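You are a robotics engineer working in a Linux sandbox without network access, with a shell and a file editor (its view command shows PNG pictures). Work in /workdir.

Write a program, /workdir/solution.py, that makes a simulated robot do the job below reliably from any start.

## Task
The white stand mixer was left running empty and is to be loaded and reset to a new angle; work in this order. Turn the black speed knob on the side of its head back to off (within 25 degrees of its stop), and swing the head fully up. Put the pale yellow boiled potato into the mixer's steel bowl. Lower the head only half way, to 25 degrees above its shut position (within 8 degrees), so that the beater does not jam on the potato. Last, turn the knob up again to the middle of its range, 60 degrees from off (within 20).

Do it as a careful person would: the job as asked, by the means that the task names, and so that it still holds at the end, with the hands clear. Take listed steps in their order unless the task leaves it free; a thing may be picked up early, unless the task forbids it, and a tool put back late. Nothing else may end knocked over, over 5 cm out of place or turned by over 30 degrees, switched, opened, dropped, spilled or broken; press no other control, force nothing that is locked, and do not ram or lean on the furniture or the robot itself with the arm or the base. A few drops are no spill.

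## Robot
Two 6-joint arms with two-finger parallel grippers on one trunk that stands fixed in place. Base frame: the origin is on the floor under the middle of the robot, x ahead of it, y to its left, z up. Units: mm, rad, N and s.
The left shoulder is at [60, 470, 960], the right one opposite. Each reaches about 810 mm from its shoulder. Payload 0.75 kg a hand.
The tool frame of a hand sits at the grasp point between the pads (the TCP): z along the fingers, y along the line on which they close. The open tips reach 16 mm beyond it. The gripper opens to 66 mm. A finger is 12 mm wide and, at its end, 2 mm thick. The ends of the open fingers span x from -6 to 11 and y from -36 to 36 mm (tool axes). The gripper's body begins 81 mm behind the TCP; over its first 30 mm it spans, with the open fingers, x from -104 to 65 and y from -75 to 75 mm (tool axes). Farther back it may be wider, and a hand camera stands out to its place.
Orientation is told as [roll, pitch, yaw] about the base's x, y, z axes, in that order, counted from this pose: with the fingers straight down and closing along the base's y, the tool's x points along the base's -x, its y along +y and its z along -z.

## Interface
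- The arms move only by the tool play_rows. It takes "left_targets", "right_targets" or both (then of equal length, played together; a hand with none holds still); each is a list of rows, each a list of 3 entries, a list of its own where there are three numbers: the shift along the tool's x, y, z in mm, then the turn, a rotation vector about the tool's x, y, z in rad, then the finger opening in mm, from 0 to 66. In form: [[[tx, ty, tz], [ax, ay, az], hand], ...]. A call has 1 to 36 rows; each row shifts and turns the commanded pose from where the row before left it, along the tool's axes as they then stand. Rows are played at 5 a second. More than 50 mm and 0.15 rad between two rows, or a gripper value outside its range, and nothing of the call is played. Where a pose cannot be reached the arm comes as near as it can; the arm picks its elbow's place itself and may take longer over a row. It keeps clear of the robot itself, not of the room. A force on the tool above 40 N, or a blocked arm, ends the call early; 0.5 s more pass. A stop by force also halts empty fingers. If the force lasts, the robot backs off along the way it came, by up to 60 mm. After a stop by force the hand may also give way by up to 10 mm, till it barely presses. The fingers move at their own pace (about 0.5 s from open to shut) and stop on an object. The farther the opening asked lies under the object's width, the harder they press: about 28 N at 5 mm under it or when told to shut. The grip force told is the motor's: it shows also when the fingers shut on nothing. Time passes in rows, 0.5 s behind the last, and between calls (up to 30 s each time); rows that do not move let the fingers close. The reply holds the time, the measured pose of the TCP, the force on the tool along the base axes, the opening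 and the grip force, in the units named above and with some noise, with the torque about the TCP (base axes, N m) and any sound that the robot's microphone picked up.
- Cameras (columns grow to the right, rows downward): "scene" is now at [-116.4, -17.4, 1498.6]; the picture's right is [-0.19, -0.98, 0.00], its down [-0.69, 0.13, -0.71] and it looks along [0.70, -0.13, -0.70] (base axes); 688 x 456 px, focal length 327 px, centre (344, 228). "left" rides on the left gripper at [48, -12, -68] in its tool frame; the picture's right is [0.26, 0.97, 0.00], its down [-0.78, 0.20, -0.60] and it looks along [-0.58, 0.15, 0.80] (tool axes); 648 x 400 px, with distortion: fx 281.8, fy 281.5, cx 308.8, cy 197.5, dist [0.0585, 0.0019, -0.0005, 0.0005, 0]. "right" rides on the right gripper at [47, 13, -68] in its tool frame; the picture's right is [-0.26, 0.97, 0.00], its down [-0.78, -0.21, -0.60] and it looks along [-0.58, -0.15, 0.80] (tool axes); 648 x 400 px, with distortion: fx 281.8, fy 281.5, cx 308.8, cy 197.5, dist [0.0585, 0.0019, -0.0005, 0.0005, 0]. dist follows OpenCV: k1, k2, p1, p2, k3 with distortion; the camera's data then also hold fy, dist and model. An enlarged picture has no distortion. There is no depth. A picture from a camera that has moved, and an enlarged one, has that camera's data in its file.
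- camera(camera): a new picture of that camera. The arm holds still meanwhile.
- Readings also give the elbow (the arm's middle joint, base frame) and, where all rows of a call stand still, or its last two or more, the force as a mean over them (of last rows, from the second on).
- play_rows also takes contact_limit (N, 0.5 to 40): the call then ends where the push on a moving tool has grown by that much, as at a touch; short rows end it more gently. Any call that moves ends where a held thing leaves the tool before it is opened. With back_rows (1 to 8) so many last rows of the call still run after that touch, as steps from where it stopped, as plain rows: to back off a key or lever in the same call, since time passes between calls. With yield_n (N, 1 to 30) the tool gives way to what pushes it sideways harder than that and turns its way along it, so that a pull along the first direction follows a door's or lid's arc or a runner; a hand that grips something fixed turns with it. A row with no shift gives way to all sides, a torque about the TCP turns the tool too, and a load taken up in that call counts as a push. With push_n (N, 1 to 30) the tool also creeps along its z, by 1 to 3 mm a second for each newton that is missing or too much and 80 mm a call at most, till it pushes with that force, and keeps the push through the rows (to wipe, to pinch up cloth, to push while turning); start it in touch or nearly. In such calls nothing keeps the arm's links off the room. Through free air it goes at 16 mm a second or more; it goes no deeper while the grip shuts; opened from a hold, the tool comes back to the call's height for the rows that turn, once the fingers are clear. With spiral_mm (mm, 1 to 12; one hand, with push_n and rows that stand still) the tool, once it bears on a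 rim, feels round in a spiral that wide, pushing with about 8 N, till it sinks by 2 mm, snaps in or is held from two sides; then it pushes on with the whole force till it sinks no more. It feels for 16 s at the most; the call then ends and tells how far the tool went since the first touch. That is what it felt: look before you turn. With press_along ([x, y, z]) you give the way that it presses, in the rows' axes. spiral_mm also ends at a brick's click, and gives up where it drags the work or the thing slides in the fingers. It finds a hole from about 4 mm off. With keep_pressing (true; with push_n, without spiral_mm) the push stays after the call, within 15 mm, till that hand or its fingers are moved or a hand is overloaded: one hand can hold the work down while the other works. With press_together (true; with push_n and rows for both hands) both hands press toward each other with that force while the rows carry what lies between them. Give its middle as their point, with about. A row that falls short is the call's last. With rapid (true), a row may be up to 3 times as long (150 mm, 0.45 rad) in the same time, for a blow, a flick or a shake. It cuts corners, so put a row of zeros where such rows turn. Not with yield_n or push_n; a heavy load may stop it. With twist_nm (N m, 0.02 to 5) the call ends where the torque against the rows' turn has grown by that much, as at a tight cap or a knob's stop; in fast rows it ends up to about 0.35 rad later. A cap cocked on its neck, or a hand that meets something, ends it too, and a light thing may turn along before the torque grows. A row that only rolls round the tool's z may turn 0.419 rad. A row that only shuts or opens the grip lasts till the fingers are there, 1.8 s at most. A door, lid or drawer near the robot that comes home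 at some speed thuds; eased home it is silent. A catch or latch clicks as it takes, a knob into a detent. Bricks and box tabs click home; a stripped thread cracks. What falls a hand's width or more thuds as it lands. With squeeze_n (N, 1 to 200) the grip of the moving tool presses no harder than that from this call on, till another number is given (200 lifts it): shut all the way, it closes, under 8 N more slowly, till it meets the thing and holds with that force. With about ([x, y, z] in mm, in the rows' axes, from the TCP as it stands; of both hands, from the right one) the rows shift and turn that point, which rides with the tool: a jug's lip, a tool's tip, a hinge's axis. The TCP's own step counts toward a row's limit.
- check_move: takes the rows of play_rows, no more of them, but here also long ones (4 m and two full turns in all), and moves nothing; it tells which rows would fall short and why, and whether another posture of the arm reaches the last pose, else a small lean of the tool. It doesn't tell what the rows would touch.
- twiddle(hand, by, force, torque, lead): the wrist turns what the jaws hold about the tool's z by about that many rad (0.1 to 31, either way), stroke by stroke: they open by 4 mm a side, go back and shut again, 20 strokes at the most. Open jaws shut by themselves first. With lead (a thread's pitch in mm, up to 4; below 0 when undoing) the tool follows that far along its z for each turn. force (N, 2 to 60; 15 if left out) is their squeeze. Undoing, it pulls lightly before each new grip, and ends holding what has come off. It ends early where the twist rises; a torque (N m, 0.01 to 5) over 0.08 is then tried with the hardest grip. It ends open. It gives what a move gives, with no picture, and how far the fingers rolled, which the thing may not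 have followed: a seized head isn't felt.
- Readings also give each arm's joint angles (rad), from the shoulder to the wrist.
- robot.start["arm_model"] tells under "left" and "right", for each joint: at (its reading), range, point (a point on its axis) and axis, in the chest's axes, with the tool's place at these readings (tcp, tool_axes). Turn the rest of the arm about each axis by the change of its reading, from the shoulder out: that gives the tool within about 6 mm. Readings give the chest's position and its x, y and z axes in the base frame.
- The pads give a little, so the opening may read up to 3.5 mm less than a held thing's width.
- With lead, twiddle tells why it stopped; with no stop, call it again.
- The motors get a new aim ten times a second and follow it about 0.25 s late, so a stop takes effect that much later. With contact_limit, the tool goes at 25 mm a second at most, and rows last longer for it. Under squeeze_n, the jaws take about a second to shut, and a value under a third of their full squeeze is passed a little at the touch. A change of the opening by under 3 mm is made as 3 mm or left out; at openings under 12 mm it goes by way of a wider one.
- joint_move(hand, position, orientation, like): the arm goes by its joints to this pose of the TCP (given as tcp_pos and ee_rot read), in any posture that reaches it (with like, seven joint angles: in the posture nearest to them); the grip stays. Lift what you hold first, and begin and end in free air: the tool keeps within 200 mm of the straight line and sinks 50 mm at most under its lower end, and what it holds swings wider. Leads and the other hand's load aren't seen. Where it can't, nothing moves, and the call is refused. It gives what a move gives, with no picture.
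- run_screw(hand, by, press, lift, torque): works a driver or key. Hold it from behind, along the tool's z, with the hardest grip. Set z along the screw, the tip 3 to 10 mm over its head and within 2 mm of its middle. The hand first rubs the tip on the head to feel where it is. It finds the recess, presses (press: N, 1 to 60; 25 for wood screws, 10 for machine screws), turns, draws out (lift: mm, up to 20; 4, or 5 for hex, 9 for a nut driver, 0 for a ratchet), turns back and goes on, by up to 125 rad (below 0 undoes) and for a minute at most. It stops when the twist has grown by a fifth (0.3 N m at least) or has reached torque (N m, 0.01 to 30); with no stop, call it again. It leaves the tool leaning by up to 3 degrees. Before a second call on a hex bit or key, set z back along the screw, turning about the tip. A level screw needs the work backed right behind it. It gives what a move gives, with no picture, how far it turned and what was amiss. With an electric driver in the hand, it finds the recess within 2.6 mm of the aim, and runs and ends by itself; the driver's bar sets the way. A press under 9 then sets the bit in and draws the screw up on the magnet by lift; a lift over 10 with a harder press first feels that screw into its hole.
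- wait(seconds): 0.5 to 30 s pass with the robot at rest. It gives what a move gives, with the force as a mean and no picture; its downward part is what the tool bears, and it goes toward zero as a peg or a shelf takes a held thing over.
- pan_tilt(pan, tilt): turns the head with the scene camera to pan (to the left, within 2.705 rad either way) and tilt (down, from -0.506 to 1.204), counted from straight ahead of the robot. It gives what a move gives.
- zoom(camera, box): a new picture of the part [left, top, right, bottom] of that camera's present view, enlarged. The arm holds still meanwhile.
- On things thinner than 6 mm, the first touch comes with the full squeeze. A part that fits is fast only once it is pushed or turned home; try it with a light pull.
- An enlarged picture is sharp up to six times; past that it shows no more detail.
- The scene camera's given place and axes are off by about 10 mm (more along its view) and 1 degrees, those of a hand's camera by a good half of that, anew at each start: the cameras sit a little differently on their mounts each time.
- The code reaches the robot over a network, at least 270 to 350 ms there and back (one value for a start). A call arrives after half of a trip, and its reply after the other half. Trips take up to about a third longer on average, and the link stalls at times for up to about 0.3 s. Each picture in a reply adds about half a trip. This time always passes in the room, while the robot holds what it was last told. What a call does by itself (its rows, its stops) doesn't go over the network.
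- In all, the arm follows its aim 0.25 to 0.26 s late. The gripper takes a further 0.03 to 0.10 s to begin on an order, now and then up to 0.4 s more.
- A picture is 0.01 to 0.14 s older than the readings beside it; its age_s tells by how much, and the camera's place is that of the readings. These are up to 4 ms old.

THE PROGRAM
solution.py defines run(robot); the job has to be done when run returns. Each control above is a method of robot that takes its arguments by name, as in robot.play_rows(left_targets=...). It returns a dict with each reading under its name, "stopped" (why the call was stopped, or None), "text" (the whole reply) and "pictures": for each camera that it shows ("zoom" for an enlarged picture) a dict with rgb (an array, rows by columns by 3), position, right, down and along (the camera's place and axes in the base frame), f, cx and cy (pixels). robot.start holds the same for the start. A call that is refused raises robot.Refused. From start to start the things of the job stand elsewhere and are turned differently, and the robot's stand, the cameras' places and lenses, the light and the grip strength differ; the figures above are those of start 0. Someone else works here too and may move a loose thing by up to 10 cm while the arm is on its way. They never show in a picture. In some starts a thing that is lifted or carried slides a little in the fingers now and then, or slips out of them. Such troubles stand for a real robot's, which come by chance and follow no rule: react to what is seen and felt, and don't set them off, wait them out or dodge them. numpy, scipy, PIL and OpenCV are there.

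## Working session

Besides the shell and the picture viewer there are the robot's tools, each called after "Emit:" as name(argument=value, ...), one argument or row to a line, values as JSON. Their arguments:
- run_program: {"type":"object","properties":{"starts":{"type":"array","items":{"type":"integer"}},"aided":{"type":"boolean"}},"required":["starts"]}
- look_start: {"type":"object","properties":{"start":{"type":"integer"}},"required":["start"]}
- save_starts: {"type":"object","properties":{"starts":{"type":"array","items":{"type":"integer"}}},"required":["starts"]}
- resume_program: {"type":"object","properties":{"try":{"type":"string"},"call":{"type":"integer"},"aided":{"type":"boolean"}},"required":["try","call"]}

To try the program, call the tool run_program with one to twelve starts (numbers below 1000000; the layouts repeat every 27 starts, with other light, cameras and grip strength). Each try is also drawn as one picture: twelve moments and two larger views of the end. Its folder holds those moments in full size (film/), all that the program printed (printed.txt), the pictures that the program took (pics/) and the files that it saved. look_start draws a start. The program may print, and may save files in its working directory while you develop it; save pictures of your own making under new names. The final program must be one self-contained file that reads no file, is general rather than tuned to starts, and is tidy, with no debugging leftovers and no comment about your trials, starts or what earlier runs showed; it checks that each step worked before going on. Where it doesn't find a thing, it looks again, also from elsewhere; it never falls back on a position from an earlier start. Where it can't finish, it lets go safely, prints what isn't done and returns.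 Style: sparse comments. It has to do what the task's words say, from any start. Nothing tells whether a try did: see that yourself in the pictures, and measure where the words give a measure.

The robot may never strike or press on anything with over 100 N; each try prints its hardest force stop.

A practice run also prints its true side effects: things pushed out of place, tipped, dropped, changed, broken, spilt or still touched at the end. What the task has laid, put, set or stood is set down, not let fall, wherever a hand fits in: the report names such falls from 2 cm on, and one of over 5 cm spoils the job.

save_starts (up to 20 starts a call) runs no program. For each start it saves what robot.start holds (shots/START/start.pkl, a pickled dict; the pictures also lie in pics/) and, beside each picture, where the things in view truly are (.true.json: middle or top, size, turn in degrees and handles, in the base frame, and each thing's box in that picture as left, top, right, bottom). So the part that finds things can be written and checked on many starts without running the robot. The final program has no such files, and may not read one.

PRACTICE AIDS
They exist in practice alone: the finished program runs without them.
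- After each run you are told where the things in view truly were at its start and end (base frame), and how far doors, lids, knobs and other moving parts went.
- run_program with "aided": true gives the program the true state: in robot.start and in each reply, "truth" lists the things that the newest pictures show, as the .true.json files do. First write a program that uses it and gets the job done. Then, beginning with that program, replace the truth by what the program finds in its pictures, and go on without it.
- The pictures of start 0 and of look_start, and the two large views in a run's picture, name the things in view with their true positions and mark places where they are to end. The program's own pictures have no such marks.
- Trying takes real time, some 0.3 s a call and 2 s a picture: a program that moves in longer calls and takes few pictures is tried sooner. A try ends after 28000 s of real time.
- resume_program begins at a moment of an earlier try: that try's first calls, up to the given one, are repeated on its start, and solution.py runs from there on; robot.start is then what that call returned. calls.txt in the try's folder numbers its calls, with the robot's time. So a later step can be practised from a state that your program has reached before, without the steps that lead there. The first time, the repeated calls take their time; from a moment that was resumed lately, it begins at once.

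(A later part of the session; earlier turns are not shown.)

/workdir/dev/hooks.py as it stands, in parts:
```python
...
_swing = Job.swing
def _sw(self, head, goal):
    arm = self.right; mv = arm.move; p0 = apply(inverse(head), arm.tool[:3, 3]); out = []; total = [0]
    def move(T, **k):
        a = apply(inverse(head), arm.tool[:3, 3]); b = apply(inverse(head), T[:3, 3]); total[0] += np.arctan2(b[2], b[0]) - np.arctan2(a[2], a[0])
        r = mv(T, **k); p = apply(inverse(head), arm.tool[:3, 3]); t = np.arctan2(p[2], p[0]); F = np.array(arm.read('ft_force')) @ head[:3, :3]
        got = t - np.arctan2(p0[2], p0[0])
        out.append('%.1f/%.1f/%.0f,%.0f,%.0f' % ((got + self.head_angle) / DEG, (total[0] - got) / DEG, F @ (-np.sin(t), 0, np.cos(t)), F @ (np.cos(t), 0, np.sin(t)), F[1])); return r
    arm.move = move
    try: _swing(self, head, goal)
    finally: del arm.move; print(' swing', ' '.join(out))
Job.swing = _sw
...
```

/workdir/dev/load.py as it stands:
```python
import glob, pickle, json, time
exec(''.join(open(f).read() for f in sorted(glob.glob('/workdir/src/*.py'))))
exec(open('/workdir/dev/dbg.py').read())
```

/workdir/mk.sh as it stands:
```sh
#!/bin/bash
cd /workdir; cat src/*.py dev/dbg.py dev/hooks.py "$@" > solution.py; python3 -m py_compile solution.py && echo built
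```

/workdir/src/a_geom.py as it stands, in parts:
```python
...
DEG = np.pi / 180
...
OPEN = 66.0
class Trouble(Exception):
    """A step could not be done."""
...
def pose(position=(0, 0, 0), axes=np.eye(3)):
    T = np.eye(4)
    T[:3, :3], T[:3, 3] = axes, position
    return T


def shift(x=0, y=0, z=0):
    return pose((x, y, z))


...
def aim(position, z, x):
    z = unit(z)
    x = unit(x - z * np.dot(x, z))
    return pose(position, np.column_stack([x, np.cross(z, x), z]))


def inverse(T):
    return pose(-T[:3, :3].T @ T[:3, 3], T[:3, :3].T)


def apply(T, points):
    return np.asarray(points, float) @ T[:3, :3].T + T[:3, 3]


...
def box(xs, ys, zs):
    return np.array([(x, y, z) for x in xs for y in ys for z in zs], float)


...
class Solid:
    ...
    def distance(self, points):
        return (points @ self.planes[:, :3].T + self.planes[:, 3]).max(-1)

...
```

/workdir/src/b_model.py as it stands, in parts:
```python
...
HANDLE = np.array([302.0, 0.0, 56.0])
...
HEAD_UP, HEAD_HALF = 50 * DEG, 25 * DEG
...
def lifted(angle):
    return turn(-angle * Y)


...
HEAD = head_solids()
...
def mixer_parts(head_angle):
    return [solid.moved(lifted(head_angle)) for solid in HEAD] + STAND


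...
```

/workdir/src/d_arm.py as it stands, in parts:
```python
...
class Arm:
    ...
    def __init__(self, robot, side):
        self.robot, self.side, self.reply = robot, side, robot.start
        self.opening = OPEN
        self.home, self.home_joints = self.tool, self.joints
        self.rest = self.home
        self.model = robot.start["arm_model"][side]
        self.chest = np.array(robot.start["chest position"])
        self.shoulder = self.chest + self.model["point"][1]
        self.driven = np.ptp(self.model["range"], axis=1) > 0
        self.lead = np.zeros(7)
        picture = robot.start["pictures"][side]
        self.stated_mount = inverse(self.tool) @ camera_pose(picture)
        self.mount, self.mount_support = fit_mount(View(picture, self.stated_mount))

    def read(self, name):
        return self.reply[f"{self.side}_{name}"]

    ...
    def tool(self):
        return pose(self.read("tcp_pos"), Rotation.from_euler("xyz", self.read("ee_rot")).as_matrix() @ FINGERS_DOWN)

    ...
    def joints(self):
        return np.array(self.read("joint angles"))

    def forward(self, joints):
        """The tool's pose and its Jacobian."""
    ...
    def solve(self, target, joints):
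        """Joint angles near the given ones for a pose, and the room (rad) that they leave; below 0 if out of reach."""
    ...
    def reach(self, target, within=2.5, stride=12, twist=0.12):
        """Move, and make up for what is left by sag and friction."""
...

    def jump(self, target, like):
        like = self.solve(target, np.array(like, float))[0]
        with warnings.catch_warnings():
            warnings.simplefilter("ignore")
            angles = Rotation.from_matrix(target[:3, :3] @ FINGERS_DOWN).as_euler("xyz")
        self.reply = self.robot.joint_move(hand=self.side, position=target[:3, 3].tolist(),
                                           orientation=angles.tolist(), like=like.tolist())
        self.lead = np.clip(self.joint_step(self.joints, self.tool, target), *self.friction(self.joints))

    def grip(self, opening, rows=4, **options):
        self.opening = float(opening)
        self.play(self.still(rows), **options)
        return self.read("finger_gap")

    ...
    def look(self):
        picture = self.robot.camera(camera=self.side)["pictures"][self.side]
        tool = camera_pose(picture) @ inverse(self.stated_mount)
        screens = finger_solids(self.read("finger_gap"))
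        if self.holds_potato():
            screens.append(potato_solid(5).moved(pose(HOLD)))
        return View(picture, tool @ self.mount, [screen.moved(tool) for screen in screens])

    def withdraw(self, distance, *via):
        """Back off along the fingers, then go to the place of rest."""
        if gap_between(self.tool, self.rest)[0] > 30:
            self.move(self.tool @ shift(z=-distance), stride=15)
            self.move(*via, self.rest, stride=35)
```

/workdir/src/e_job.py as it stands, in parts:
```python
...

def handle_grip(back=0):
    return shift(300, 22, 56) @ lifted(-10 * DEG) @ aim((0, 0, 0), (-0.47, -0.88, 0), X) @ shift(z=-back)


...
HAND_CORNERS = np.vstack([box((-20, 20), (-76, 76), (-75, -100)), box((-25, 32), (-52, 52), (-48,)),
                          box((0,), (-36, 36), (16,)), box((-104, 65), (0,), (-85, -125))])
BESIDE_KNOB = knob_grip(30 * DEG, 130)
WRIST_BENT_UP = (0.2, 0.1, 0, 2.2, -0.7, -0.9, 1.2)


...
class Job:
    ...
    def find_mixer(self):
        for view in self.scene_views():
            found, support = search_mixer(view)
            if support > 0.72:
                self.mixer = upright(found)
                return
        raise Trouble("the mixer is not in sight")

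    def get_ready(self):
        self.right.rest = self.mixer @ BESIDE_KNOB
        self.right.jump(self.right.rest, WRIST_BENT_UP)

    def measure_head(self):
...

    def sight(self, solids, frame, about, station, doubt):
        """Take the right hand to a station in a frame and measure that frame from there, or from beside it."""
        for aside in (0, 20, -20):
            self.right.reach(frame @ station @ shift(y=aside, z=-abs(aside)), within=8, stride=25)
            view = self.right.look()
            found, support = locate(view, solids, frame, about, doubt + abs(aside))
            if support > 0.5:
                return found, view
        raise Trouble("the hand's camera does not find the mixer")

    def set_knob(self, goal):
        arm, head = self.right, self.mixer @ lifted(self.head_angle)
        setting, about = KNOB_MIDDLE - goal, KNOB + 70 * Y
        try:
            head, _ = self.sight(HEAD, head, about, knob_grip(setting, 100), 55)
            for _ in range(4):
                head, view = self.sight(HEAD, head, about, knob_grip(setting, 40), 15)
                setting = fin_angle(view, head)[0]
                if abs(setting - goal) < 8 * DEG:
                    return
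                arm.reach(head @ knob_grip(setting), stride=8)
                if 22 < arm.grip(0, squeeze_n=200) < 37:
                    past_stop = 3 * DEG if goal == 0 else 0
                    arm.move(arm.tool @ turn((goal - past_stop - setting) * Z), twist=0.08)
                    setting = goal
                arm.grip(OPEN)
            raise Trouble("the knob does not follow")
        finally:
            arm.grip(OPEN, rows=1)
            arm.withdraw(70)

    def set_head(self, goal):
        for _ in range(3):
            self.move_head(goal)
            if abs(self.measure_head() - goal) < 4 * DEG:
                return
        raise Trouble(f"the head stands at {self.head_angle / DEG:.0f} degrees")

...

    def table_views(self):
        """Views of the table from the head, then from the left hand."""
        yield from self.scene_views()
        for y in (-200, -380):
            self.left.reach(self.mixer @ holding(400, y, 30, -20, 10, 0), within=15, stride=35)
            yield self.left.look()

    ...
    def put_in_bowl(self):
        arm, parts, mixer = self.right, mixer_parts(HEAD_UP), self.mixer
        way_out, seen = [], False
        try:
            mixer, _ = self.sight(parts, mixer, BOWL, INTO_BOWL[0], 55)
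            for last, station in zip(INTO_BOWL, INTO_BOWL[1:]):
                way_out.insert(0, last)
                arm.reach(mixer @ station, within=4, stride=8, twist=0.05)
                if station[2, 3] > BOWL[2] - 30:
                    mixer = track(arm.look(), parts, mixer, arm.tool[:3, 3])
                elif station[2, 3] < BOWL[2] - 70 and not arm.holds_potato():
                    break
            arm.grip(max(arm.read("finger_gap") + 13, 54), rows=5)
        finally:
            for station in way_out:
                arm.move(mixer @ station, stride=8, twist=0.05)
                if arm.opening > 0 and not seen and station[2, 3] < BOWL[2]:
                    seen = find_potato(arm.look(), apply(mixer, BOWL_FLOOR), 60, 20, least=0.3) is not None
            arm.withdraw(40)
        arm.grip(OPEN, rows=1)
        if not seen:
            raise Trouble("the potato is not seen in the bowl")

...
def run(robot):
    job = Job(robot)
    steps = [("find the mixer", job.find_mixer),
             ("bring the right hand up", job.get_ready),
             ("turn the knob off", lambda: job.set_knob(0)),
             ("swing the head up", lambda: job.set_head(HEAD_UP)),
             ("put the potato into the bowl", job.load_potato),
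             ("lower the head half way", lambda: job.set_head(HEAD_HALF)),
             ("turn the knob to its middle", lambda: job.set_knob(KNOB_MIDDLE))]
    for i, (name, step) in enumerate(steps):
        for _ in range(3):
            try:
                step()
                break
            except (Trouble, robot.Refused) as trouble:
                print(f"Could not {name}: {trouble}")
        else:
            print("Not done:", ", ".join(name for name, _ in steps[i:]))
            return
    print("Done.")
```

```bash
cd /workdir && cat > dev/r3.py <<'E'
exec(open('/workdir/dev/load.py').read())
class Rb: pass
rb=Rb(); rb.start=pickle.load(open('shots/2/start.pkl','rb'))
J=Job(rb); R,L=J.right,J.left
print(L.model)
PIVS=[[626,-216,992],[661,-180,992],[626,-145,992],[590,-180,992],[590,-110,992]]
HP=np.vstack([HAND_CORNERS[:8],HAND_CORNERS[14:],box((-30,30),(-30,30),(-200,))])
for yaw in (0,15,25,35):
  for d in (0,-10,-20):
    c,s_=np.cos(yaw*DEG),np.sin(yaw*DEG)
    GH=lambda a,out: lifted(a)@shift(302,-8*(yaw>0),56)@lifted(d*DEG)@aim((0,0,0),(-c,s_,0),-Y)@shift(z=-out)
    s=''
    for p in PIVS:
        M=aim(p,Z,np.array([-1.,1,0])); q=np.array([-0.6,0,0,2.0,-0.3,-0.9,1.4]); 
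        q,r0=L.solve(M@GH(0,130),q); qs=q.copy(); least=r0; 
        jump=min(min(x.distance(apply(inverse(M)@L.forward(L.home_joints+(q-L.home_joints)*t)[0],HP)).min() for x in mixer_parts(0)) for t in np.linspace(0,1,30))
        for out in (90,50): q,r=L.solve(M@GH(0,out),q); least=min(least,r)
        for a in range(0,31,5):
            q,r=L.solve(M@GH(a*DEG,0),q); least=min(least,r)
        q30=q
        q,r2=L.solve(M@GH(30*DEG,120),q)
        s+=' | %.2f %.2f %.2f j%d'%(r0,least,r2,jump)
    clear=min(x.distance(apply(GH(0,0),HP)).min() for x in mixer_parts(0))
    print(yaw,d,'clear %d'%clear,s,qs,q30)
E
python3 dev/r3.py; grep -h swing runs/016_start{0,1,3,5,10}/full.txt | cut -c1-330
```

```text
{'at': [0.00157, -0.33755, 0.0, 1.58581, -0.00105, 1.90084, 0.00192], 'range': [[-3.05433, 3.05433], [-1.81514, 1.22173], [0.0, 0.0], [0.03491, 3.10669], [-3.05433, 3.05433], [-1.8326, 2.19911], [-3.05433, 3.05433]], 'point': [[60.0, 470.0, -48.0], [60.0, 470.0, 0.0], [60.0, 470.0, 0.0], [16.9, 470.1, 302.8], [206.5, 469.8, 366.2], [301.4, 469.6, 397.9], [300.6, 469.7, 293.1]], 'axis': [[0.0, 0.0, -1.0], [0.0016, 1.0, 0.0], [0.0, 0.0, 0.0], [0.0016, 1.0, 0.0], [-0.9484, 0.0015, -0.3169], [0.0012, 1.0, 0.0009], [0.0076, -0.001, 1.0]], 'slides': [False, False, False, False, False, False, False], 'tcp': [299.9, 469.8, 198.1], 'tool_axes': [[-1.0, -0.0015, 0.0068], [-0.0015, 1.0, 0.001], [-0.0068, 0.001, -1.0]]}
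0 0 clear 73  | 0.73 -1.00 -1.00 j126 | 0.69 -1.00 -1.00 j124 | 0.53 -1.00 -1.00 j115 | 0.57 -1.00 -1.00 j119 | 0.37 -1.00 -1.00 j106 [ 1.01 -0.37  0.    2.73  0.32 -0.82 -1.79] [ 0.88  0.08  0.    1.37  3.   -0.65 -3.05]
0 -10 clear 59  | 0.62 -1.00 -1.00 j106 | 0.63 -1.00 -1.00 j104 | 0.49 -1.00 -1.00 j89 | 0.53 -1.00 -1.00 j87 | 0.32 -1.00 -1.00 j72 [ 1.01 -0.07  0.    2.79  0.23 -1.33 -1.67] [ 0.89  0.02  0.    1.55  2.86 -0.36 -3.05]
0 -20 clear 43  | 0.29 -1.00 -1.00 j82 | 0.27 -1.00 -1.00 j87 | 0.16 -1.00 -1.00 j64 | 0.17 -1.00 -1.00 j58 | 0.04 -1.00 -1.00 j41 [ 0.99  0.27  0.    2.74  0.2  -1.8  -1.6 ] [ 0.89 -0.    0.    1.69  2.03 -0.11 -3.05]
15 0 clear 68  | 0.73 0.20 0.27 j133 | 0.75 0.31 0.40 j134 | 0.58 0.33 0.43 j125 | 0.55 0.20 0.29 j122 | 0.42 0.34 0.46 j117 [ 0.45 -0.31  0.    2.68 -0.76 -0.96 -1.07] [ 0.72  0.09  0.    1.36 -2.65 -0.71  1.15]
15 -10 clear 57  | 0.63 0.20 0.46 j120 | 0.60 0.32 0.63 j123 | 0.53 0.33 0.63 j109 | 0.52 0.21 0.49 j105 | 0.38 0.35 0.65 j97 [ 0.46 -0.04  0.    2.73 -0.6  -1.36 -1.36] [ 0.72  0.04  0.    1.53 -2.38 -0.48  0.84]
15 -20 clear 42  | 0.30 0.21 0.30 j107 | 0.29 0.29 0.44 j106 | 0.19 0.19 0.46 j91 | 0.20 0.20 0.30 j90 | 0.08 0.08 0.49 j81 [ 0.48  0.27  0.    2.69 -0.56 -1.75 -1.56] [ 0.72  0.01  0.    1.67 -1.76 -0.33  0.19]
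25 0 clear 60  | 0.82 0.33 0.59 j137 | 0.79 0.30 0.66 j140 | 0.71 0.58 0.72 j127 | 0.64 0.45 0.63 j124 | 0.56 0.56 0.75 j117 [ 0.24 -0.17  0.    2.55 -1.12 -1.18 -0.9 ] [ 0.64  0.14  0.    1.32 -2.36 -0.85  0.9 ]
25 -10 clear 53  | 0.59 0.45 0.75 j127 | 0.54 0.54 0.86 j125 | 0.47 0.47 0.87 j116 | 0.52 0.46 0.75 j116 | 0.40 0.40 0.91 j111 [ 0.25  0.04  0.    2.59 -0.97 -1.44 -1.22] [ 0.64  0.09  0.    1.49 -2.09 -0.67  0.57]
25 -20 clear 39  | 0.33 0.33 0.60 j111 | 0.30 0.30 0.73 j114 | 0.21 0.21 0.77 j105 | 0.23 0.23 0.62 j106 | 0.13 0.13 0.82 j102 [ 0.28  0.28  0.    2.55 -0.91 -1.7  -1.47] [ 0.63  0.06  0.    1.61 -1.69 -0.59  0.12]
35 0 clear 61  | 0.71 0.16 0.58 j141 | 0.62 0.04 0.47 j135 | 0.56 0.56 0.58 j130 | 0.65 0.65 0.69 j133 | 0.48 0.48 0.56 j126 [ 0.14 -0.01  0.    2.37 -1.35 -1.35 -0.81] [ 0.58  0.21  0.    1.26 -2.16 -1.01  0.75]
35 -10 clear 49  | 0.52 0.51 0.85 j126 | 0.46 0.46 0.74 j129 | 0.39 0.39 0.72 j119 | 0.45 0.45 0.84 j118 | 0.32 0.32 0.68 j110 [ 0.15  0.14  0.    2.4  -1.23 -1.52 -1.1 ] [ 0.57  0.16  0.    1.41 -1.94 -0.89  0.45]
35 -20 clear 36  | 0.33 0.33 0.88 j120 | 0.29 0.29 0.83 j121 | 0.21 0.21 0.79 j114 | 0.25 0.25 0.91 j116 | 0.14 0.14 0.73 j110 [ 0.17  0.32  0.    2.38 -1.17 -1.69 -1.35] [ 0.57  0.14  0.    1.53 -1.68 -0.83  0.1 ]
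== swing t 50.9 peak F 25  gaps 66.0 10.8
 swing 0.5/6.5/-23,1,9 0.5/13.5/1,1,-3
== swing t 82.9 peak F 25  gaps 66.0 11.0
 swing -0.4/6.5/-24,1,7 -0.4/13.5/1,2,-2
== swing t 113.8 peak F 25  gaps 66.0 11.0
 swing -0.5/6.6/-25,2,-1 -0.5/13.6/1,0,-7
Could not swing the head up: the head stands at -1 degrees
== swing t 144.6 peak F 24  gaps 66.0 11.0
 swing -0.4/6.4/-23,1,8 -0.3/13.3/2,0,-3
== swing t 175.2 peak F 23  gaps 66.0 10.8
 swing -0.5/6.5/-23,0,5 -0.4/13.4/1,-0,-3
== swing t 206.3 peak F 25  gaps 66.0 10.8
 swing -0.4/6.5/-24,-0,8 -0.4/13.4/1,0,-2
Could not swing the head up: the head stands at -1 degrees
== swing t 237.1 peak F 26  gaps 66.0 11.0
 swing -0.4/6.4/-25,2,7 -0.4/13.4/1,0,-2
== swing t 268.2 peak F 25  gaps 66.0 10.8
 swing -0.5/6.5/-24,2,6 -0.5/13.5/2,-0,-4
== swing t 299.2 peak F 26  gaps 66.0 10.8
 swing -0.3/6.4/-24,0,9 -0.3/13.4/1,-0,-4
Could not swing the head up: the head stands at -1 degrees
Not done: swing the head up, put the potato into the bowl, lower the head half way, turn the knob to its middle
== swing t 53.4 peak F 25  gaps 65.9 11.5
 swing 0.3/6.7/-24,2,6 0.4/13.6/-1,3,-9
== swing t 84.4 peak F 25  gaps 65.9 11.5
 swing 1.4/6.6/-25,5,-2 1.5/13.5/-1,3,-11
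== swing t 115.1 peak F 27  gaps 65.9 11.5
 swing 1.1/6.8/-27,3,5 1.2/13.7/1,2,-4
Could not swing the head up: the head stands at 1 degrees
== swing t 145.7 peak F 27  gaps 65.9 11.5
 swing 1.3/6.7/-25,-0,9 1.2/13.7/0,2,-4
== swing t 176.0 peak F 25  gaps 65.9 11.5
 swing 1.2/6.6/-24,2,4 1.2/13.6/-0,3,-8
== swing t 208.1 peak F 26  gaps 65.9 11.5
 swing 1.3/6.4/-24,2,8 1.4/13.4/0,3,-9
Could not swing the head up: the head stands at 1 degrees
== swing t 240.3 peak F 22  gaps 65.9 11.5
 swing 0.9/6.8/-19,2,7 0.9/13.9/0,-2,1
== swing t 273.1 peak F 21  gaps 65.9 11.5
 swing 1.2/6.7/-17,0,10 1.3/13.6/1,1,-2
== swing t 304.0 peak F 25  gaps 65.9 11.5
 swing 1.3/6.4/-24,-0,8 1.4/13.4/1,2,-5
Could not swing the head up: the head stands at 1 degrees
Not done: swing the head up, put the potato into the bowl, lower the head half way, turn the knob to its middle
== swing t 52.5 peak F 25  gaps 66.0 11.1
 swing 0.4/6.6/-24,3,5 0.8/13.2/-1,-4,7
== swing t 84.8 peak F 23  gaps 66.0 11.6
 swing -0.0/6.5/-21,2,7 0.5/13.0/0,0,3
== swing t 117.5 peak F 24  gaps 66.0 11.6
 swing -0.3/6.7/-18,7,1 0.2/13.2/-1,-3,7
Could not swing the head up: the head stands at -1 degrees
== swing t 151.3 peak F 24  gaps 66.0 11.4
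 swing -0.3/6.7/-17,3,5 -0.1/13.5/0,-0,0
== swing t 182.4 peak F 25  gaps 66.0 10.9
 swing -0.2/6.7/-24,2,7 0.2/13.3/1,0,-2
== swing t 213.0 peak F 23  gaps 66.0 11.6
 swing -0.2/6.6/-23,4,2 0.1/13.2/-1,-0,1
Could not swing the head up: the head stands at -1 degrees
== swing t 244.5 peak F 26  gaps 66.0 11.4
 swing 0.3/6.2/-22,-1,13 1.8/11.7/-0,4,-5
== swing t 276.2 peak F 24  gaps 66.0 10.8
 swing 0.1/6.7/-22,3,5 0.3/13.4/0,-1,1
== swing t 308.1 peak F 24  gaps 66.0 11.4
 swing 0.2/6.6/-22,1,8 0.6/13.2/-1,1,-2
Could not swing the head up: the head stands at -0 degrees
Not done: swing the head up, put the potato into the bowl, lower the head half way, turn the knob to its middle
== swing t 62.9 peak F 30  gaps 66.0 10.8
 swing 2.4/4.6/-22,-3,18 10.9/3.1/-17,-7,17 19.1/1.9/-17,-10,14 26.8/1.2/-16,-15,13 34.5/0.5/-15,-21,16 43.0/-1.0/4,3,-4
== swing t 97.3 peak F 32  gaps 66.0 10.8
 swing 45.9/1.0/-11,-10,23 48.5/0.4/-9,-9,22 50.3/0.1/-11,-13,27 50.5/1.4/0,4,2
== swing t 261.2 peak F 29  gaps 66.0 11.0
 swing 43.4/0.2/8,10,-26 35.8/0.8/7,5,-13 29.8/1.3/8,5,-16 26.9/1.8/8,7,-16 24.8/2.4/8,5,-18 23.4/2.6/8,4,-18
== swing t 67.0 peak F 40  gaps 66.1 10.8
 swing 1.7/5.3/-20,-3,9 9.8/4.2/-17,-2,-1 17.3/3.7/-17,-2,-7 25.0/3.0/-16,-5,-5 32.6/2.4/-14,-9,-5 40.2/1.8/-12,-9,-6 47.0/-0.1/-7,-9,-14 48.0/0.4/-13,-27,10 48.0/1.9/-19,-31,17 47.9/3.5/3,6,-7
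== swing t 234.7 peak F 21  gaps 66.1 10.8
 swing 43.5/-1.5/7,2,0 36.5/-1.5/6,0,4 30.2/-0.9/7,0,0 26.6/0.1/7,1,-0 24.0/1.2/7,1,-1 22.6/2.0/5,3,-2
```

```bash
cd /workdir && cat runs/019_start17/full.txt | cut -c1-400; cat runs/018_start0/full.txt | cut -c1-260
```

```text
7 True at 4.3 F [-18.6  -2.4   8.7] off [0.9 0.1 1.  2.3 0.1 2.5] 51.7
7 True at 11.7 F [-15.6  -2.7  -1.6] off [3.  0.9 0.6 1.6 0.3 2.4] 53.9
7 True at 18.6 F [-14.   -6.5   0.3] off [4.5 1.4 0.4 1.5 0.8 2.6] 56.2
7 True at 25.3 F [-14.9  -4.2  -3.9] off [ 6.2  2.  -0.2  1.6  1.1  3.1] 58.5
7 True at 32.2 F [-13.9  -5.2  -4.2] off [ 7.6  2.6 -1.2  1.8  1.3  3.5] 60.8
7 True at 39.4 F [-11.3  -6.7  -5.3] off [ 9.2  3.4 -2.2  1.5  1.4  3.4] 63.1
4 True at 43.9 F [-11.8  -8.8  -3.4] off [10.2  3.9 -3.5  0.8  1.3  3.5] 65.1
2 True at 46.1 F [-10.9 -12.1  11.5] off [10.3  4.  -4.1  0.7  1.5  3.2] 66.8
2 True at 49.0 F [ -8.  -12.3   8.8] off [10.7  4.3 -5.1  0.   1.5  2.7] 68.3
2 True at 51.0 F [-12.  -16.1  15.5] off [11.   4.5 -5.5  0.   0.9  2.2] 69.8
  !! right t 71.4 stopped in row 3 (right hand): the force on the tool passed its limit at 40 N (the readings are from after the stop); the commanded pose is now the measured one [] F [-2.4 -1.8 -0.5] q [0.74, 0.13, 0.0, 1.19, 2.77, -0.6, -0.37] time: 71.4|left_tcp_pos: [300.0, 470.0, 1158.0]|left_ee_rot: [-0.002, 0.01, 0.002]|left_ft_force: [0.4, -0.7, -0.8]|left_wrist_torque: [0.0, -0.01, 0.02]|
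2 False at 51.1 F [-0.7 -0.1  3. ] off [10.5  4.2 -4.4  1.9  0.6  3.9] 71.4
axes: [[1.0, 0.0, 0.0002], [0.0, 1.0, 0.0002], [-0.0002, -0.0002, 1.0]]|head pan, tilt: [-0.309, 0.67]|stops so far: 1, the hardest at 40 N|stopped in row 3 (right hand): the force on the tool passed its limit at 40 N (the readings are from after the stop); the commanded pose is now the measured one
1.6 True moved [ 0.   0.  -0.1] F [-5.8 -5.1 -3.2] tau [ 0.6  1.   0.   1.9  0.5 -0.7 -0. ] err [-0.4 -2.   0.  -0.2  1.5  1.9 -0.7]
3.2 True moved [ 0.2  0.2 -0.1] F [-4.3  0.7 -6.2] tau [ 2.1  3.3  0.   2.3  0.3  0.5 -0.1] err [-0.6 -2.8  0.  -0.5  0.8  0.8 -1.1]
4.8 True moved [0.3 0.1 0. ] F [-7.5 -4.5 -9.6] tau [ 1.7  4.7  0.   4.4  1.2  0.3 -0. ] err [-1.  -4.   0.  -0.7  0.5  0.8 -0.9]
6.4 True moved [0.6 0.5 0.1] F [-10.5  -4.5 -13.6] tau [ 3.2  7.   0.   6.2  1.6  0.9 -0. ] err [-1.4 -5.1  0.  -0.6 -0.3  0.4 -0.9]
8.0 True moved [0.7 0.4 0.3] F [ -9.4  -3.  -15.6] tau [ 3.3  8.4  0.   6.8  1.8  1.3 -0.1] err [-1.9 -6.3  0.  -0.6 -0.9  0.5 -0.2]
9.6 True moved [1.2 0.1 1.5] F [-12.6  -4.2 -18. ] tau [ 4.3  9.6  0.   8.2  2.2  1.5 -0.1] err [-2.3 -7.3  0.  -0.6 -1.4  0.4 -0.5]
11.2 True moved [1.6 0.  3.5] F [-13.4  -3.2 -20.8] tau [ 5.1 11.4  0.   9.4  2.6  2.  -0.1] err [-2.6 -7.9  0.  -0.8 -1.8 -0.2 -0.3]
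12.8 True moved [2.1 0.1 3.7] F [-12.4   1.2 -23.3] tau [ 6.3 13.3  0.   9.8  2.6  2.8 -0.1] err [-3.1 -9.2  0.  -0.8 -1.6 -0.1 -0.8]
14.4 True moved [4.5 0.6 4.5] F [-11.7   5.2 -25.7] tau [ 7.5 15.2  0.  10.4  2.8  3.6 -0.2] err [ -3.4 -10.9   0.    0.1  -2.    0.1   0.2]
16.0 True moved [6.6 0.9 5. ] F [ -7.8  15.4 -26.7] tau [ 9.5 16.8  0.   9.1  2.3  4.9 -0.1] err [ -3.7 -12.5   0.    0.7  -2.    0.3   0.6]
  !! right t 60.5 stopped in row 2 (right hand): the arm was blocked; the commanded pose is now the measured one [] F [-1.6 -1.4 -1.3] q [1.13, 0.48, 0.0, 1.5, 1.41, -0.83, 0.5] time: 60.5|left_tcp_pos: [300.0, 470.0, 1158.1]|left_ee_rot: [0.0, 0.01, 0.002]|le
17.6 False moved [9.9 0.5 3.9] F [-1.6 -1.4 -1.3] tau [ 0.6  0.1  0.   0.3 -0.1  0.1  0.1] err [ -3.6 -14.    0.    1.   -1.7  -0.6  -3.1]
```

```bash
cd /workdir && python3 - <<'E'
import re
p='src/d_arm.py'; s=open(p).read()
s=s.replace('''        self.home, self.home_joints = self.tool, self.joints
        self.rest = self.home
''','''        self.rest, self.rest_joints = self.tool, self.joints
''')
s=s.replace('''    def jump(self, target, like):
        like = self.solve(target, np.array(like, float))[0]
''','''    def travel(self, target, like):
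        """Go through free air: straight, or by the joints where the wrist has to bend the other way, as in like."""
        if self.joints[5] * like[5] > 0:
            self.move(target, stride=35)
            return
        like = self.solve(target, np.array(like, float))[0]
''')
s=s.replace('''            self.move(self.tool @ shift(z=-distance), stride=15)
            self.move(*via, self.rest, stride=35)
''','''            self.move(self.tool @ shift(z=-distance), stride=15)
            for target in via:
                self.move(target, stride=35)
            self.travel(self.rest, self.rest_joints)
''')
open(p,'w').write(s)
p='src/e_job.py'; s=open(p).read()
s=s.replace('''def handle_grip(back=0):
    return shift(300, 22, 56) @ lifted(-10 * DEG) @ aim((0, 0, 0), (-0.47, -0.88, 0), X) @ shift(z=-back)
''','''def handle_grip(side, back=0):
    offset, way, camera_side = {"left": ((0, -8, 0), (-0.91, 0.42, 0), -Y),
                                "right": ((-2, 22, 0), (-0.47, -0.88, 0), X)}[side]
    return pose(HANDLE + offset) @ lifted(-10 * DEG) @ aim((0, 0, 0), way, camera_side) @ shift(z=-back)
''')
s=s.replace('''WRIST_BENT_UP = (0.2, 0.1, 0, 2.2, -0.7, -0.9, 1.2)
''','''WRIST_BENT_UP = {"left": (0.3, 0, 0, 2.4, -1, -1.2, -1), "right": (0.2, 0.1, 0, 2.2, -0.7, -0.9, 1.2)}
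STRONG_REACH = 600  # farther out than this, a shoulder can't lift the head from shut
''')
s=s.replace('''        self.right.rest = self.mixer @ BESIDE_KNOB
        self.right.jump(self.right.rest, WRIST_BENT_UP)
''','''        arm = self.right
        arm.rest, arm.rest_joints = self.mixer @ BESIDE_KNOB, WRIST_BENT_UP["right"]
        arm.travel(arm.rest, arm.rest_joints)
''')
s=s.replace('''    def sight(self, solids, frame, about, station, doubt):
        """Take the right hand to a station in a frame and measure that frame from there, or from beside it."""
        for aside in (0, 20, -20):
            self.right.reach(frame @ station @ shift(y=aside, z=-abs(aside)), within=8, stride=25)
            view = self.right.look()
''','''    def sight(self, arm, solids, frame, about, station, doubt):
        """Take a hand to a station in a frame and measure that frame from there, or from beside it."""
        for aside in (0, 20, -20):
            arm.reach(frame @ station @ shift(y=aside, z=-abs(aside)), within=8, stride=25)
            view = arm.look()
''')
s=s.replace('self.sight(HEAD','self.sight(arm, HEAD').replace('self.sight(parts','self.sight(arm, parts')
a=s.index('    def set_head'); b=s.index('    def table_views')
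s=s[:a]+'''    def raise_head(self):
        """The head is heaviest when shut. Only the right hand reaches the top, but the left one may be nearer."""
        handle = apply(self.mixer, HANDLE)
        left, right = (np.hypot(*(handle - arm.shoulder)[:2]) for arm in (self.left, self.right))
        if self.head_angle < 15 * DEG and right < max(left, STRONG_REACH):
            self.move_head(self.right, HEAD_UP)
        if self.head_angle < 15 * DEG:
            self.move_head(self.left, HEAD_HALF)
        self.set_head(HEAD_UP, 2.5 * DEG)

    def set_head(self, goal, tolerance):
        for _ in range(3):
            if abs(min(self.head_angle, HEAD_UP) - goal) < tolerance:
                return
            self.move_head(self.right, goal)
        raise Trouble(f"the head stands at {self.head_angle / DEG:.0f} degrees")

    def move_head(self, arm, goal):
        head = self.mixer @ lifted(self.head_angle)
        via = self.mixer @ lifted(10 * DEG) @ handle_grip(arm.side, 130)  # keeps the wrist from passing through straight
        try:
            arm.travel(via, WRIST_BENT_UP[arm.side])
            head, _ = self.sight(arm, HEAD, head, HANDLE, handle_grip(arm.side, 130), 55)
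            head, _ = self.sight(arm, HEAD, head, HANDLE, handle_grip(arm.side, 55), 15)
            arm.grip(50, rows=1)
            arm.reach(head @ handle_grip(arm.side), stride=8)
            if not 6 < arm.grip(0, squeeze_n=200) < 16:
                raise Trouble("the hand missed the handle")
            self.swing(arm, head, goal)
        finally:
            arm.grip(50)
            arm.move(arm.tool @ shift(z=-50), stride=12)
            arm.opening = OPEN
            arm.withdraw(70, via)
            self.measure_head()

    def swing(self, arm, head, goal):
        """Carry the held handle round the hinge. The soft arm lags behind its orders by the load that it bears."""
        def bearing():
            x, _, z = apply(inverse(head), arm.tool[:3, 3])
            return np.arctan2(z, x)

        def advance(step):
            return arm.move(head @ lifted(step) @ inverse(head) @ arm.tool, stride=7, yield_n=4)

        zero, reached, lag, stalls = bearing() - self.head_angle, self.head_angle, 0.0, 0
        way = np.sign(goal - reached)
        end = goal + 6 * DEG if goal == HEAD_UP else goal
        while way * (end - reached) > 0.7 * DEG and lag < 11 * DEG:
            step = np.clip(0.5 * way * (goal - reached), 1.2 * DEG, 7 * DEG)
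            if not advance(way * step):
                return
            gain = way * (bearing() - zero - reached)
            reached, lag = reached + way * gain, lag + step - gain
            if way > 0 and reached > HEAD_UP - 4 * DEG:
                stalls = stalls + 1 if gain < 0.35 * step else 0
                if stalls == 3 or np.linalg.norm(arm.read("ft_force")) > 26:
                    break
        advance(-0.5 * way * max(lag, 0))

'''+s[b:]
s=s.replace('lambda: job.set_head(HEAD_UP))','job.raise_head)').replace('job.set_head(HEAD_HALF)','job.set_head(HEAD_HALF, 4 * DEG)')
open(p,'w').write(s)
p='dev/hooks.py'; s=open(p).read()
s=s.replace('def _sw(self, head, goal):\n    arm = self.right; mv','def _sw(self, arm, head, goal):\n    mv').replace('try: _swing(self, head, goal)','try: _swing(self, arm, head, goal)').replace("print(' swing', ' '.join(out))","print('swing', arm.side, ' '.join(out))").replace('l[:210]','l[:330]')
open(p,'w').write(s)
E
cat > dev/e10.py <<'E'
def MAIN(robot):
    job = Job(robot); job.find_mixer(); job.get_ready(); job.set_knob(0); job.raise_head(); job.set_head(HEAD_HALF, 4 * DEG)
E
./mk.sh dev/e10.py
```

```text
built
```

Emit:
run_program(
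  starts=[0,3,1],
)

```text
start 0: the program ran to its end; ended at 164 s after 84 calls; force stops 0; side effects: none; picture: runs/020_start0/film.png
truly, at the start (base frame, mm): stand mixer speed dial middle [574.0, -196.0, 1048.0], turned to 60.0 degrees (shut 0.0, open 120.0); stand mixer head middle [574.0, -92.0, 1046.0], turned to -0.0 degrees (shut 0.0, open 50.0); boiled potato middle [687.0, 229.0, 781.0], turned -178.0 degrees; mixer bowl middle [503.0, -48.0, 876.0], turned -135.0 degrees
truly, at the end (base frame, mm): stand mixer speed dial middle [594.0, -216.0, 1064.0], turned to 0.0 degrees (shut 0.0, open 120.0); stand mixer head middle [597.0, -115.0, 1092.0], turned to 24.1 degrees (shut 0.0, open 50.0); boiled potato middle [687.0, 229.0, 781.0], turned -178.0 degrees; mixer bowl middle [503.0, -48.0, 876.0], turned -135.0 degrees; stand mixer beater middle [500.0, -19.0, 984.0], turned to 10196.3 degrees (shut 0.0, open 180.0); stand mixer middle [566.0, -85.0, 872.0], turned -135.0 degrees
truly, parts that move: stand mixer speed dial turns from 0 (shut) to 120 (open) degrees: 60 at the start, -0 to 60.2 on the way, 0 at the end; stand mixer head turns from 0 (shut) to 50 (open) degrees: -0 at the start, -0 to 50 on the way, 24.1 at the end; stand mixer beater turns from 0 (shut) to 180 (open) degrees: 5973 at the start, 5973 to 10196.3 on the way, 10196.3 at the end
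swing left 4.1/2.9/-18,7,-1 10.4/3.6/-17,-4,3 16.2/4.8/-18,9,6 19.8/5.6/-20,7,8 22.3/5.7/-28,10,9 23.7/5.6/-31,13,8 25.1/5.4/-30,11,7 23.8/4.0/20,-28,-1
swing right 29.4/2.5/-12,-3,8 36.2/2.7/-11,-5,2 43.9/2.0/-9,-16,2 47.1/1.8/-7,-5,3 48.1/2.2/-8,-8,11 48.2/3.3/-15,-14,20 48.2/1.7/-0,7,-28
swing right 43.5/-1.4/7,5,-17 36.4/-1.3/7,1,4 30.4/-1.0/5,-3,10 27.3/-0.7/7,0,1 25.7/-0.2/6,1,2 24.0/0.3/7,-0,3 23.9/0.4/7,1,4

start 3: the program ran to its end; ended at 158 s after 78 calls; force stops 1, the hardest at 40 N; side effects: none; picture: runs/020_start3/film.png
truly, at the start (base frame, mm): stand mixer speed dial middle [504.0, -126.0, 1048.0], turned to 60.0 degrees (shut 0.0, open 120.0); stand mixer head middle [503.0, -22.0, 1046.0], turned to -0.0 degrees (shut 0.0, open 50.0); boiled potato middle [611.0, 301.0, 781.0], turned 102.0 degrees; mixer bowl middle [433.0, 22.0, 876.0], turned -135.0 degrees
truly, at the end (base frame, mm): stand mixer speed dial middle [524.0, -146.0, 1064.0], turned to 0.0 degrees (shut 0.0, open 120.0); stand mixer head middle [528.0, -46.0, 1094.0], turned to 25.5 degrees (shut 0.0, open 50.0); boiled potato middle [611.0, 301.0, 781.0], turned 102.0 degrees; mixer bowl middle [433.0, 22.0, 876.0], turned -135.0 degrees; stand mixer beater middle [429.0, 52.0, 989.0], turned to 10030.7 degrees (shut 0.0, open 180.0); stand mixer middle [495.0, -14.0, 872.0], turned -135.0 degrees
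truly, parts that move: stand mixer speed dial turns from 0 (shut) to 120 (open) degrees: 60 at the start, -0 to 60 on the way, 0 at the end; stand mixer head turns from 0 (shut) to 50 (open) degrees: -0 at the start, -0 to 50 on the way, 25.5 at the end; stand mixer beater turns from 0 (shut) to 180 (open) degrees: 5717.4 at the start, 5717.4 to 10030.7 on the way, 10030.7 at the end
swing left 4.6/2.4/-18,8,-4 12.1/1.9/-17,4,-6 18.6/1.9/-17,-1,-3 21.9/1.8/-19,11,-5 23.6/1.6/-21,9,-3 24.8/1.7/-21,9,-3 24.3/1.2/14,-16,-11
  !! right t 103.1 stopped in row 2 (right hand): the force on the tool passed its limit at 40 N (the readings are from after the stop); the commanded pose is now the measured one [] F [ 9.3 16.7 15.2] q [1.0, 0.41, 0.0, 0.77, 2.42, -0.94, -0.2] time: 103.1|left_tcp_pos: [303.0, 470.3, 1152.8]|left_ee_rot: [0.0, 0.022, -0.005]|l
swing right 26.9/3.0/-12,3,-0 33.9/3.0/-13,-4,7 41.5/2.3/-12,-14,11 47.9/0.2/-8,-14,5 49.8/-0.5/-8,-18,7 49.8/0.7/3,16,-18
swing right 46.4/-4.0/8,1,-19 36.9/-1.5/7,4,-4 28.6/0.8/5,0,7 24.8/2.9/5,7,1 24.6/3.1/5,7,3

start 1: the program ran to its end; ended at 161 s after 84 calls; force stops 0; side effects: none; picture: runs/020_start1/film.png
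truly, at the start (base frame, mm): stand mixer speed dial middle [539.0, -161.0, 1048.0], turned to 60.0 degrees (shut 0.0, open 120.0); stand mixer head middle [538.0, -57.0, 1046.0], turned to -0.0 degrees (shut 0.0, open 50.0); boiled potato middle [647.0, 237.0, 781.0], turned -130.0 degrees; mixer bowl middle [468.0, -13.0, 876.0], turned -135.0 degrees
truly, at the end (base frame, mm): stand mixer speed dial middle [557.0, -179.0, 1063.0], turned to 0.0 degrees (shut 0.0, open 120.0); stand mixer head middle [560.0, -79.0, 1090.0], turned to 22.8 degrees (shut 0.0, open 50.0); boiled potato middle [647.0, 237.0, 781.0], turned -130.0 degrees; mixer bowl middle [468.0, -13.0, 876.0], turned -135.0 degrees; stand mixer beater middle [465.0, 16.0, 979.0], turned to 10793.9 degrees (shut 0.0, open 180.0); stand mixer middle [530.0, -50.0, 872.0], turned -135.0 degrees
truly, parts that move: stand mixer speed dial turns from 0 (shut) to 120 (open) degrees: 60 at the start, -0 to 60 on the way, 0 at the end; stand mixer head turns from 0 (shut) to 50 (open) degrees: -0 at the start, -0 to 48.3 on the way, 22.8 at the end; stand mixer beater turns from 0 (shut) to 180 (open) degrees: 5688.6 at the start, 5688.6 to 10793.9 on the way, 10793.9 at the end
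swing left 2.5/4.5/-21,4,-2 9.6/4.4/-15,-6,-3 16.4/4.6/-15,-7,-2 20.5/4.8/-21,9,2 22.6/4.9/-23,8,0 23.8/5.0/-24,7,1 24.9/5.0/-26,8,1 23.8/3.6/-22,-0,2
swing right 28.6/2.5/-15,-8,11 35.6/2.5/-12,-10,11 43.7/1.4/-12,-20,16 48.6/-0.3/-8,-28,13 48.7/-0.5/-5,-19,3
swing right 44.1/-2.1/5,8,-22 36.3/-1.3/7,6,-5 29.8/-0.4/5,6,-3 26.6/0.4/7,8,-4 24.6/1.1/6,7,-3 24.5/1.3/6,6,-3
```

```bash
cd /workdir && python3 - <<'E'
p='src/e_job.py'; s=open(p).read()
s=s.replace("self.move_head(self.left, HEAD_HALF)","self.move_head(self.left, 32 * DEG, within=9 * DEG)")
s=s.replace("def move_head(self, arm, goal):","def move_head(self, arm, goal, within=0.7 * DEG):")
s=s.replace("self.swing(arm, head, goal)","self.swing(arm, head, goal, within)")
s=s.replace("def swing(self, arm, head, goal):","def swing(self, arm, head, goal, within):")
s=s.replace("> 0.7 * DEG and lag","> within and lag")
s=s.replace('''if stalls == 3 or np.linalg.norm(arm.read("ft_force")) > 26:''','''if stalls == 3 or stalls and np.linalg.norm(arm.read("ft_force")) > 24:''')
s=s.replace("advance(-0.5 * way * max(lag, 0))","advance(-way * np.clip(0.5 * lag, 0, 1.2 * DEG))")
open(p,'w').write(s)
p='dev/hooks.py'; s=open(p).read()
s=s.replace('def _sw(self, arm, head, goal):','def _sw(self, arm, head, goal, within):').replace('_swing(self, arm, head, goal)','_swing(self, arm, head, goal, within)').replace("print('swing', arm.side","print(' swing', arm.side").replace('l[:330]','l[:200]')
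open(p,'w').write(s)
E
./mk.sh
```

```text
built
```

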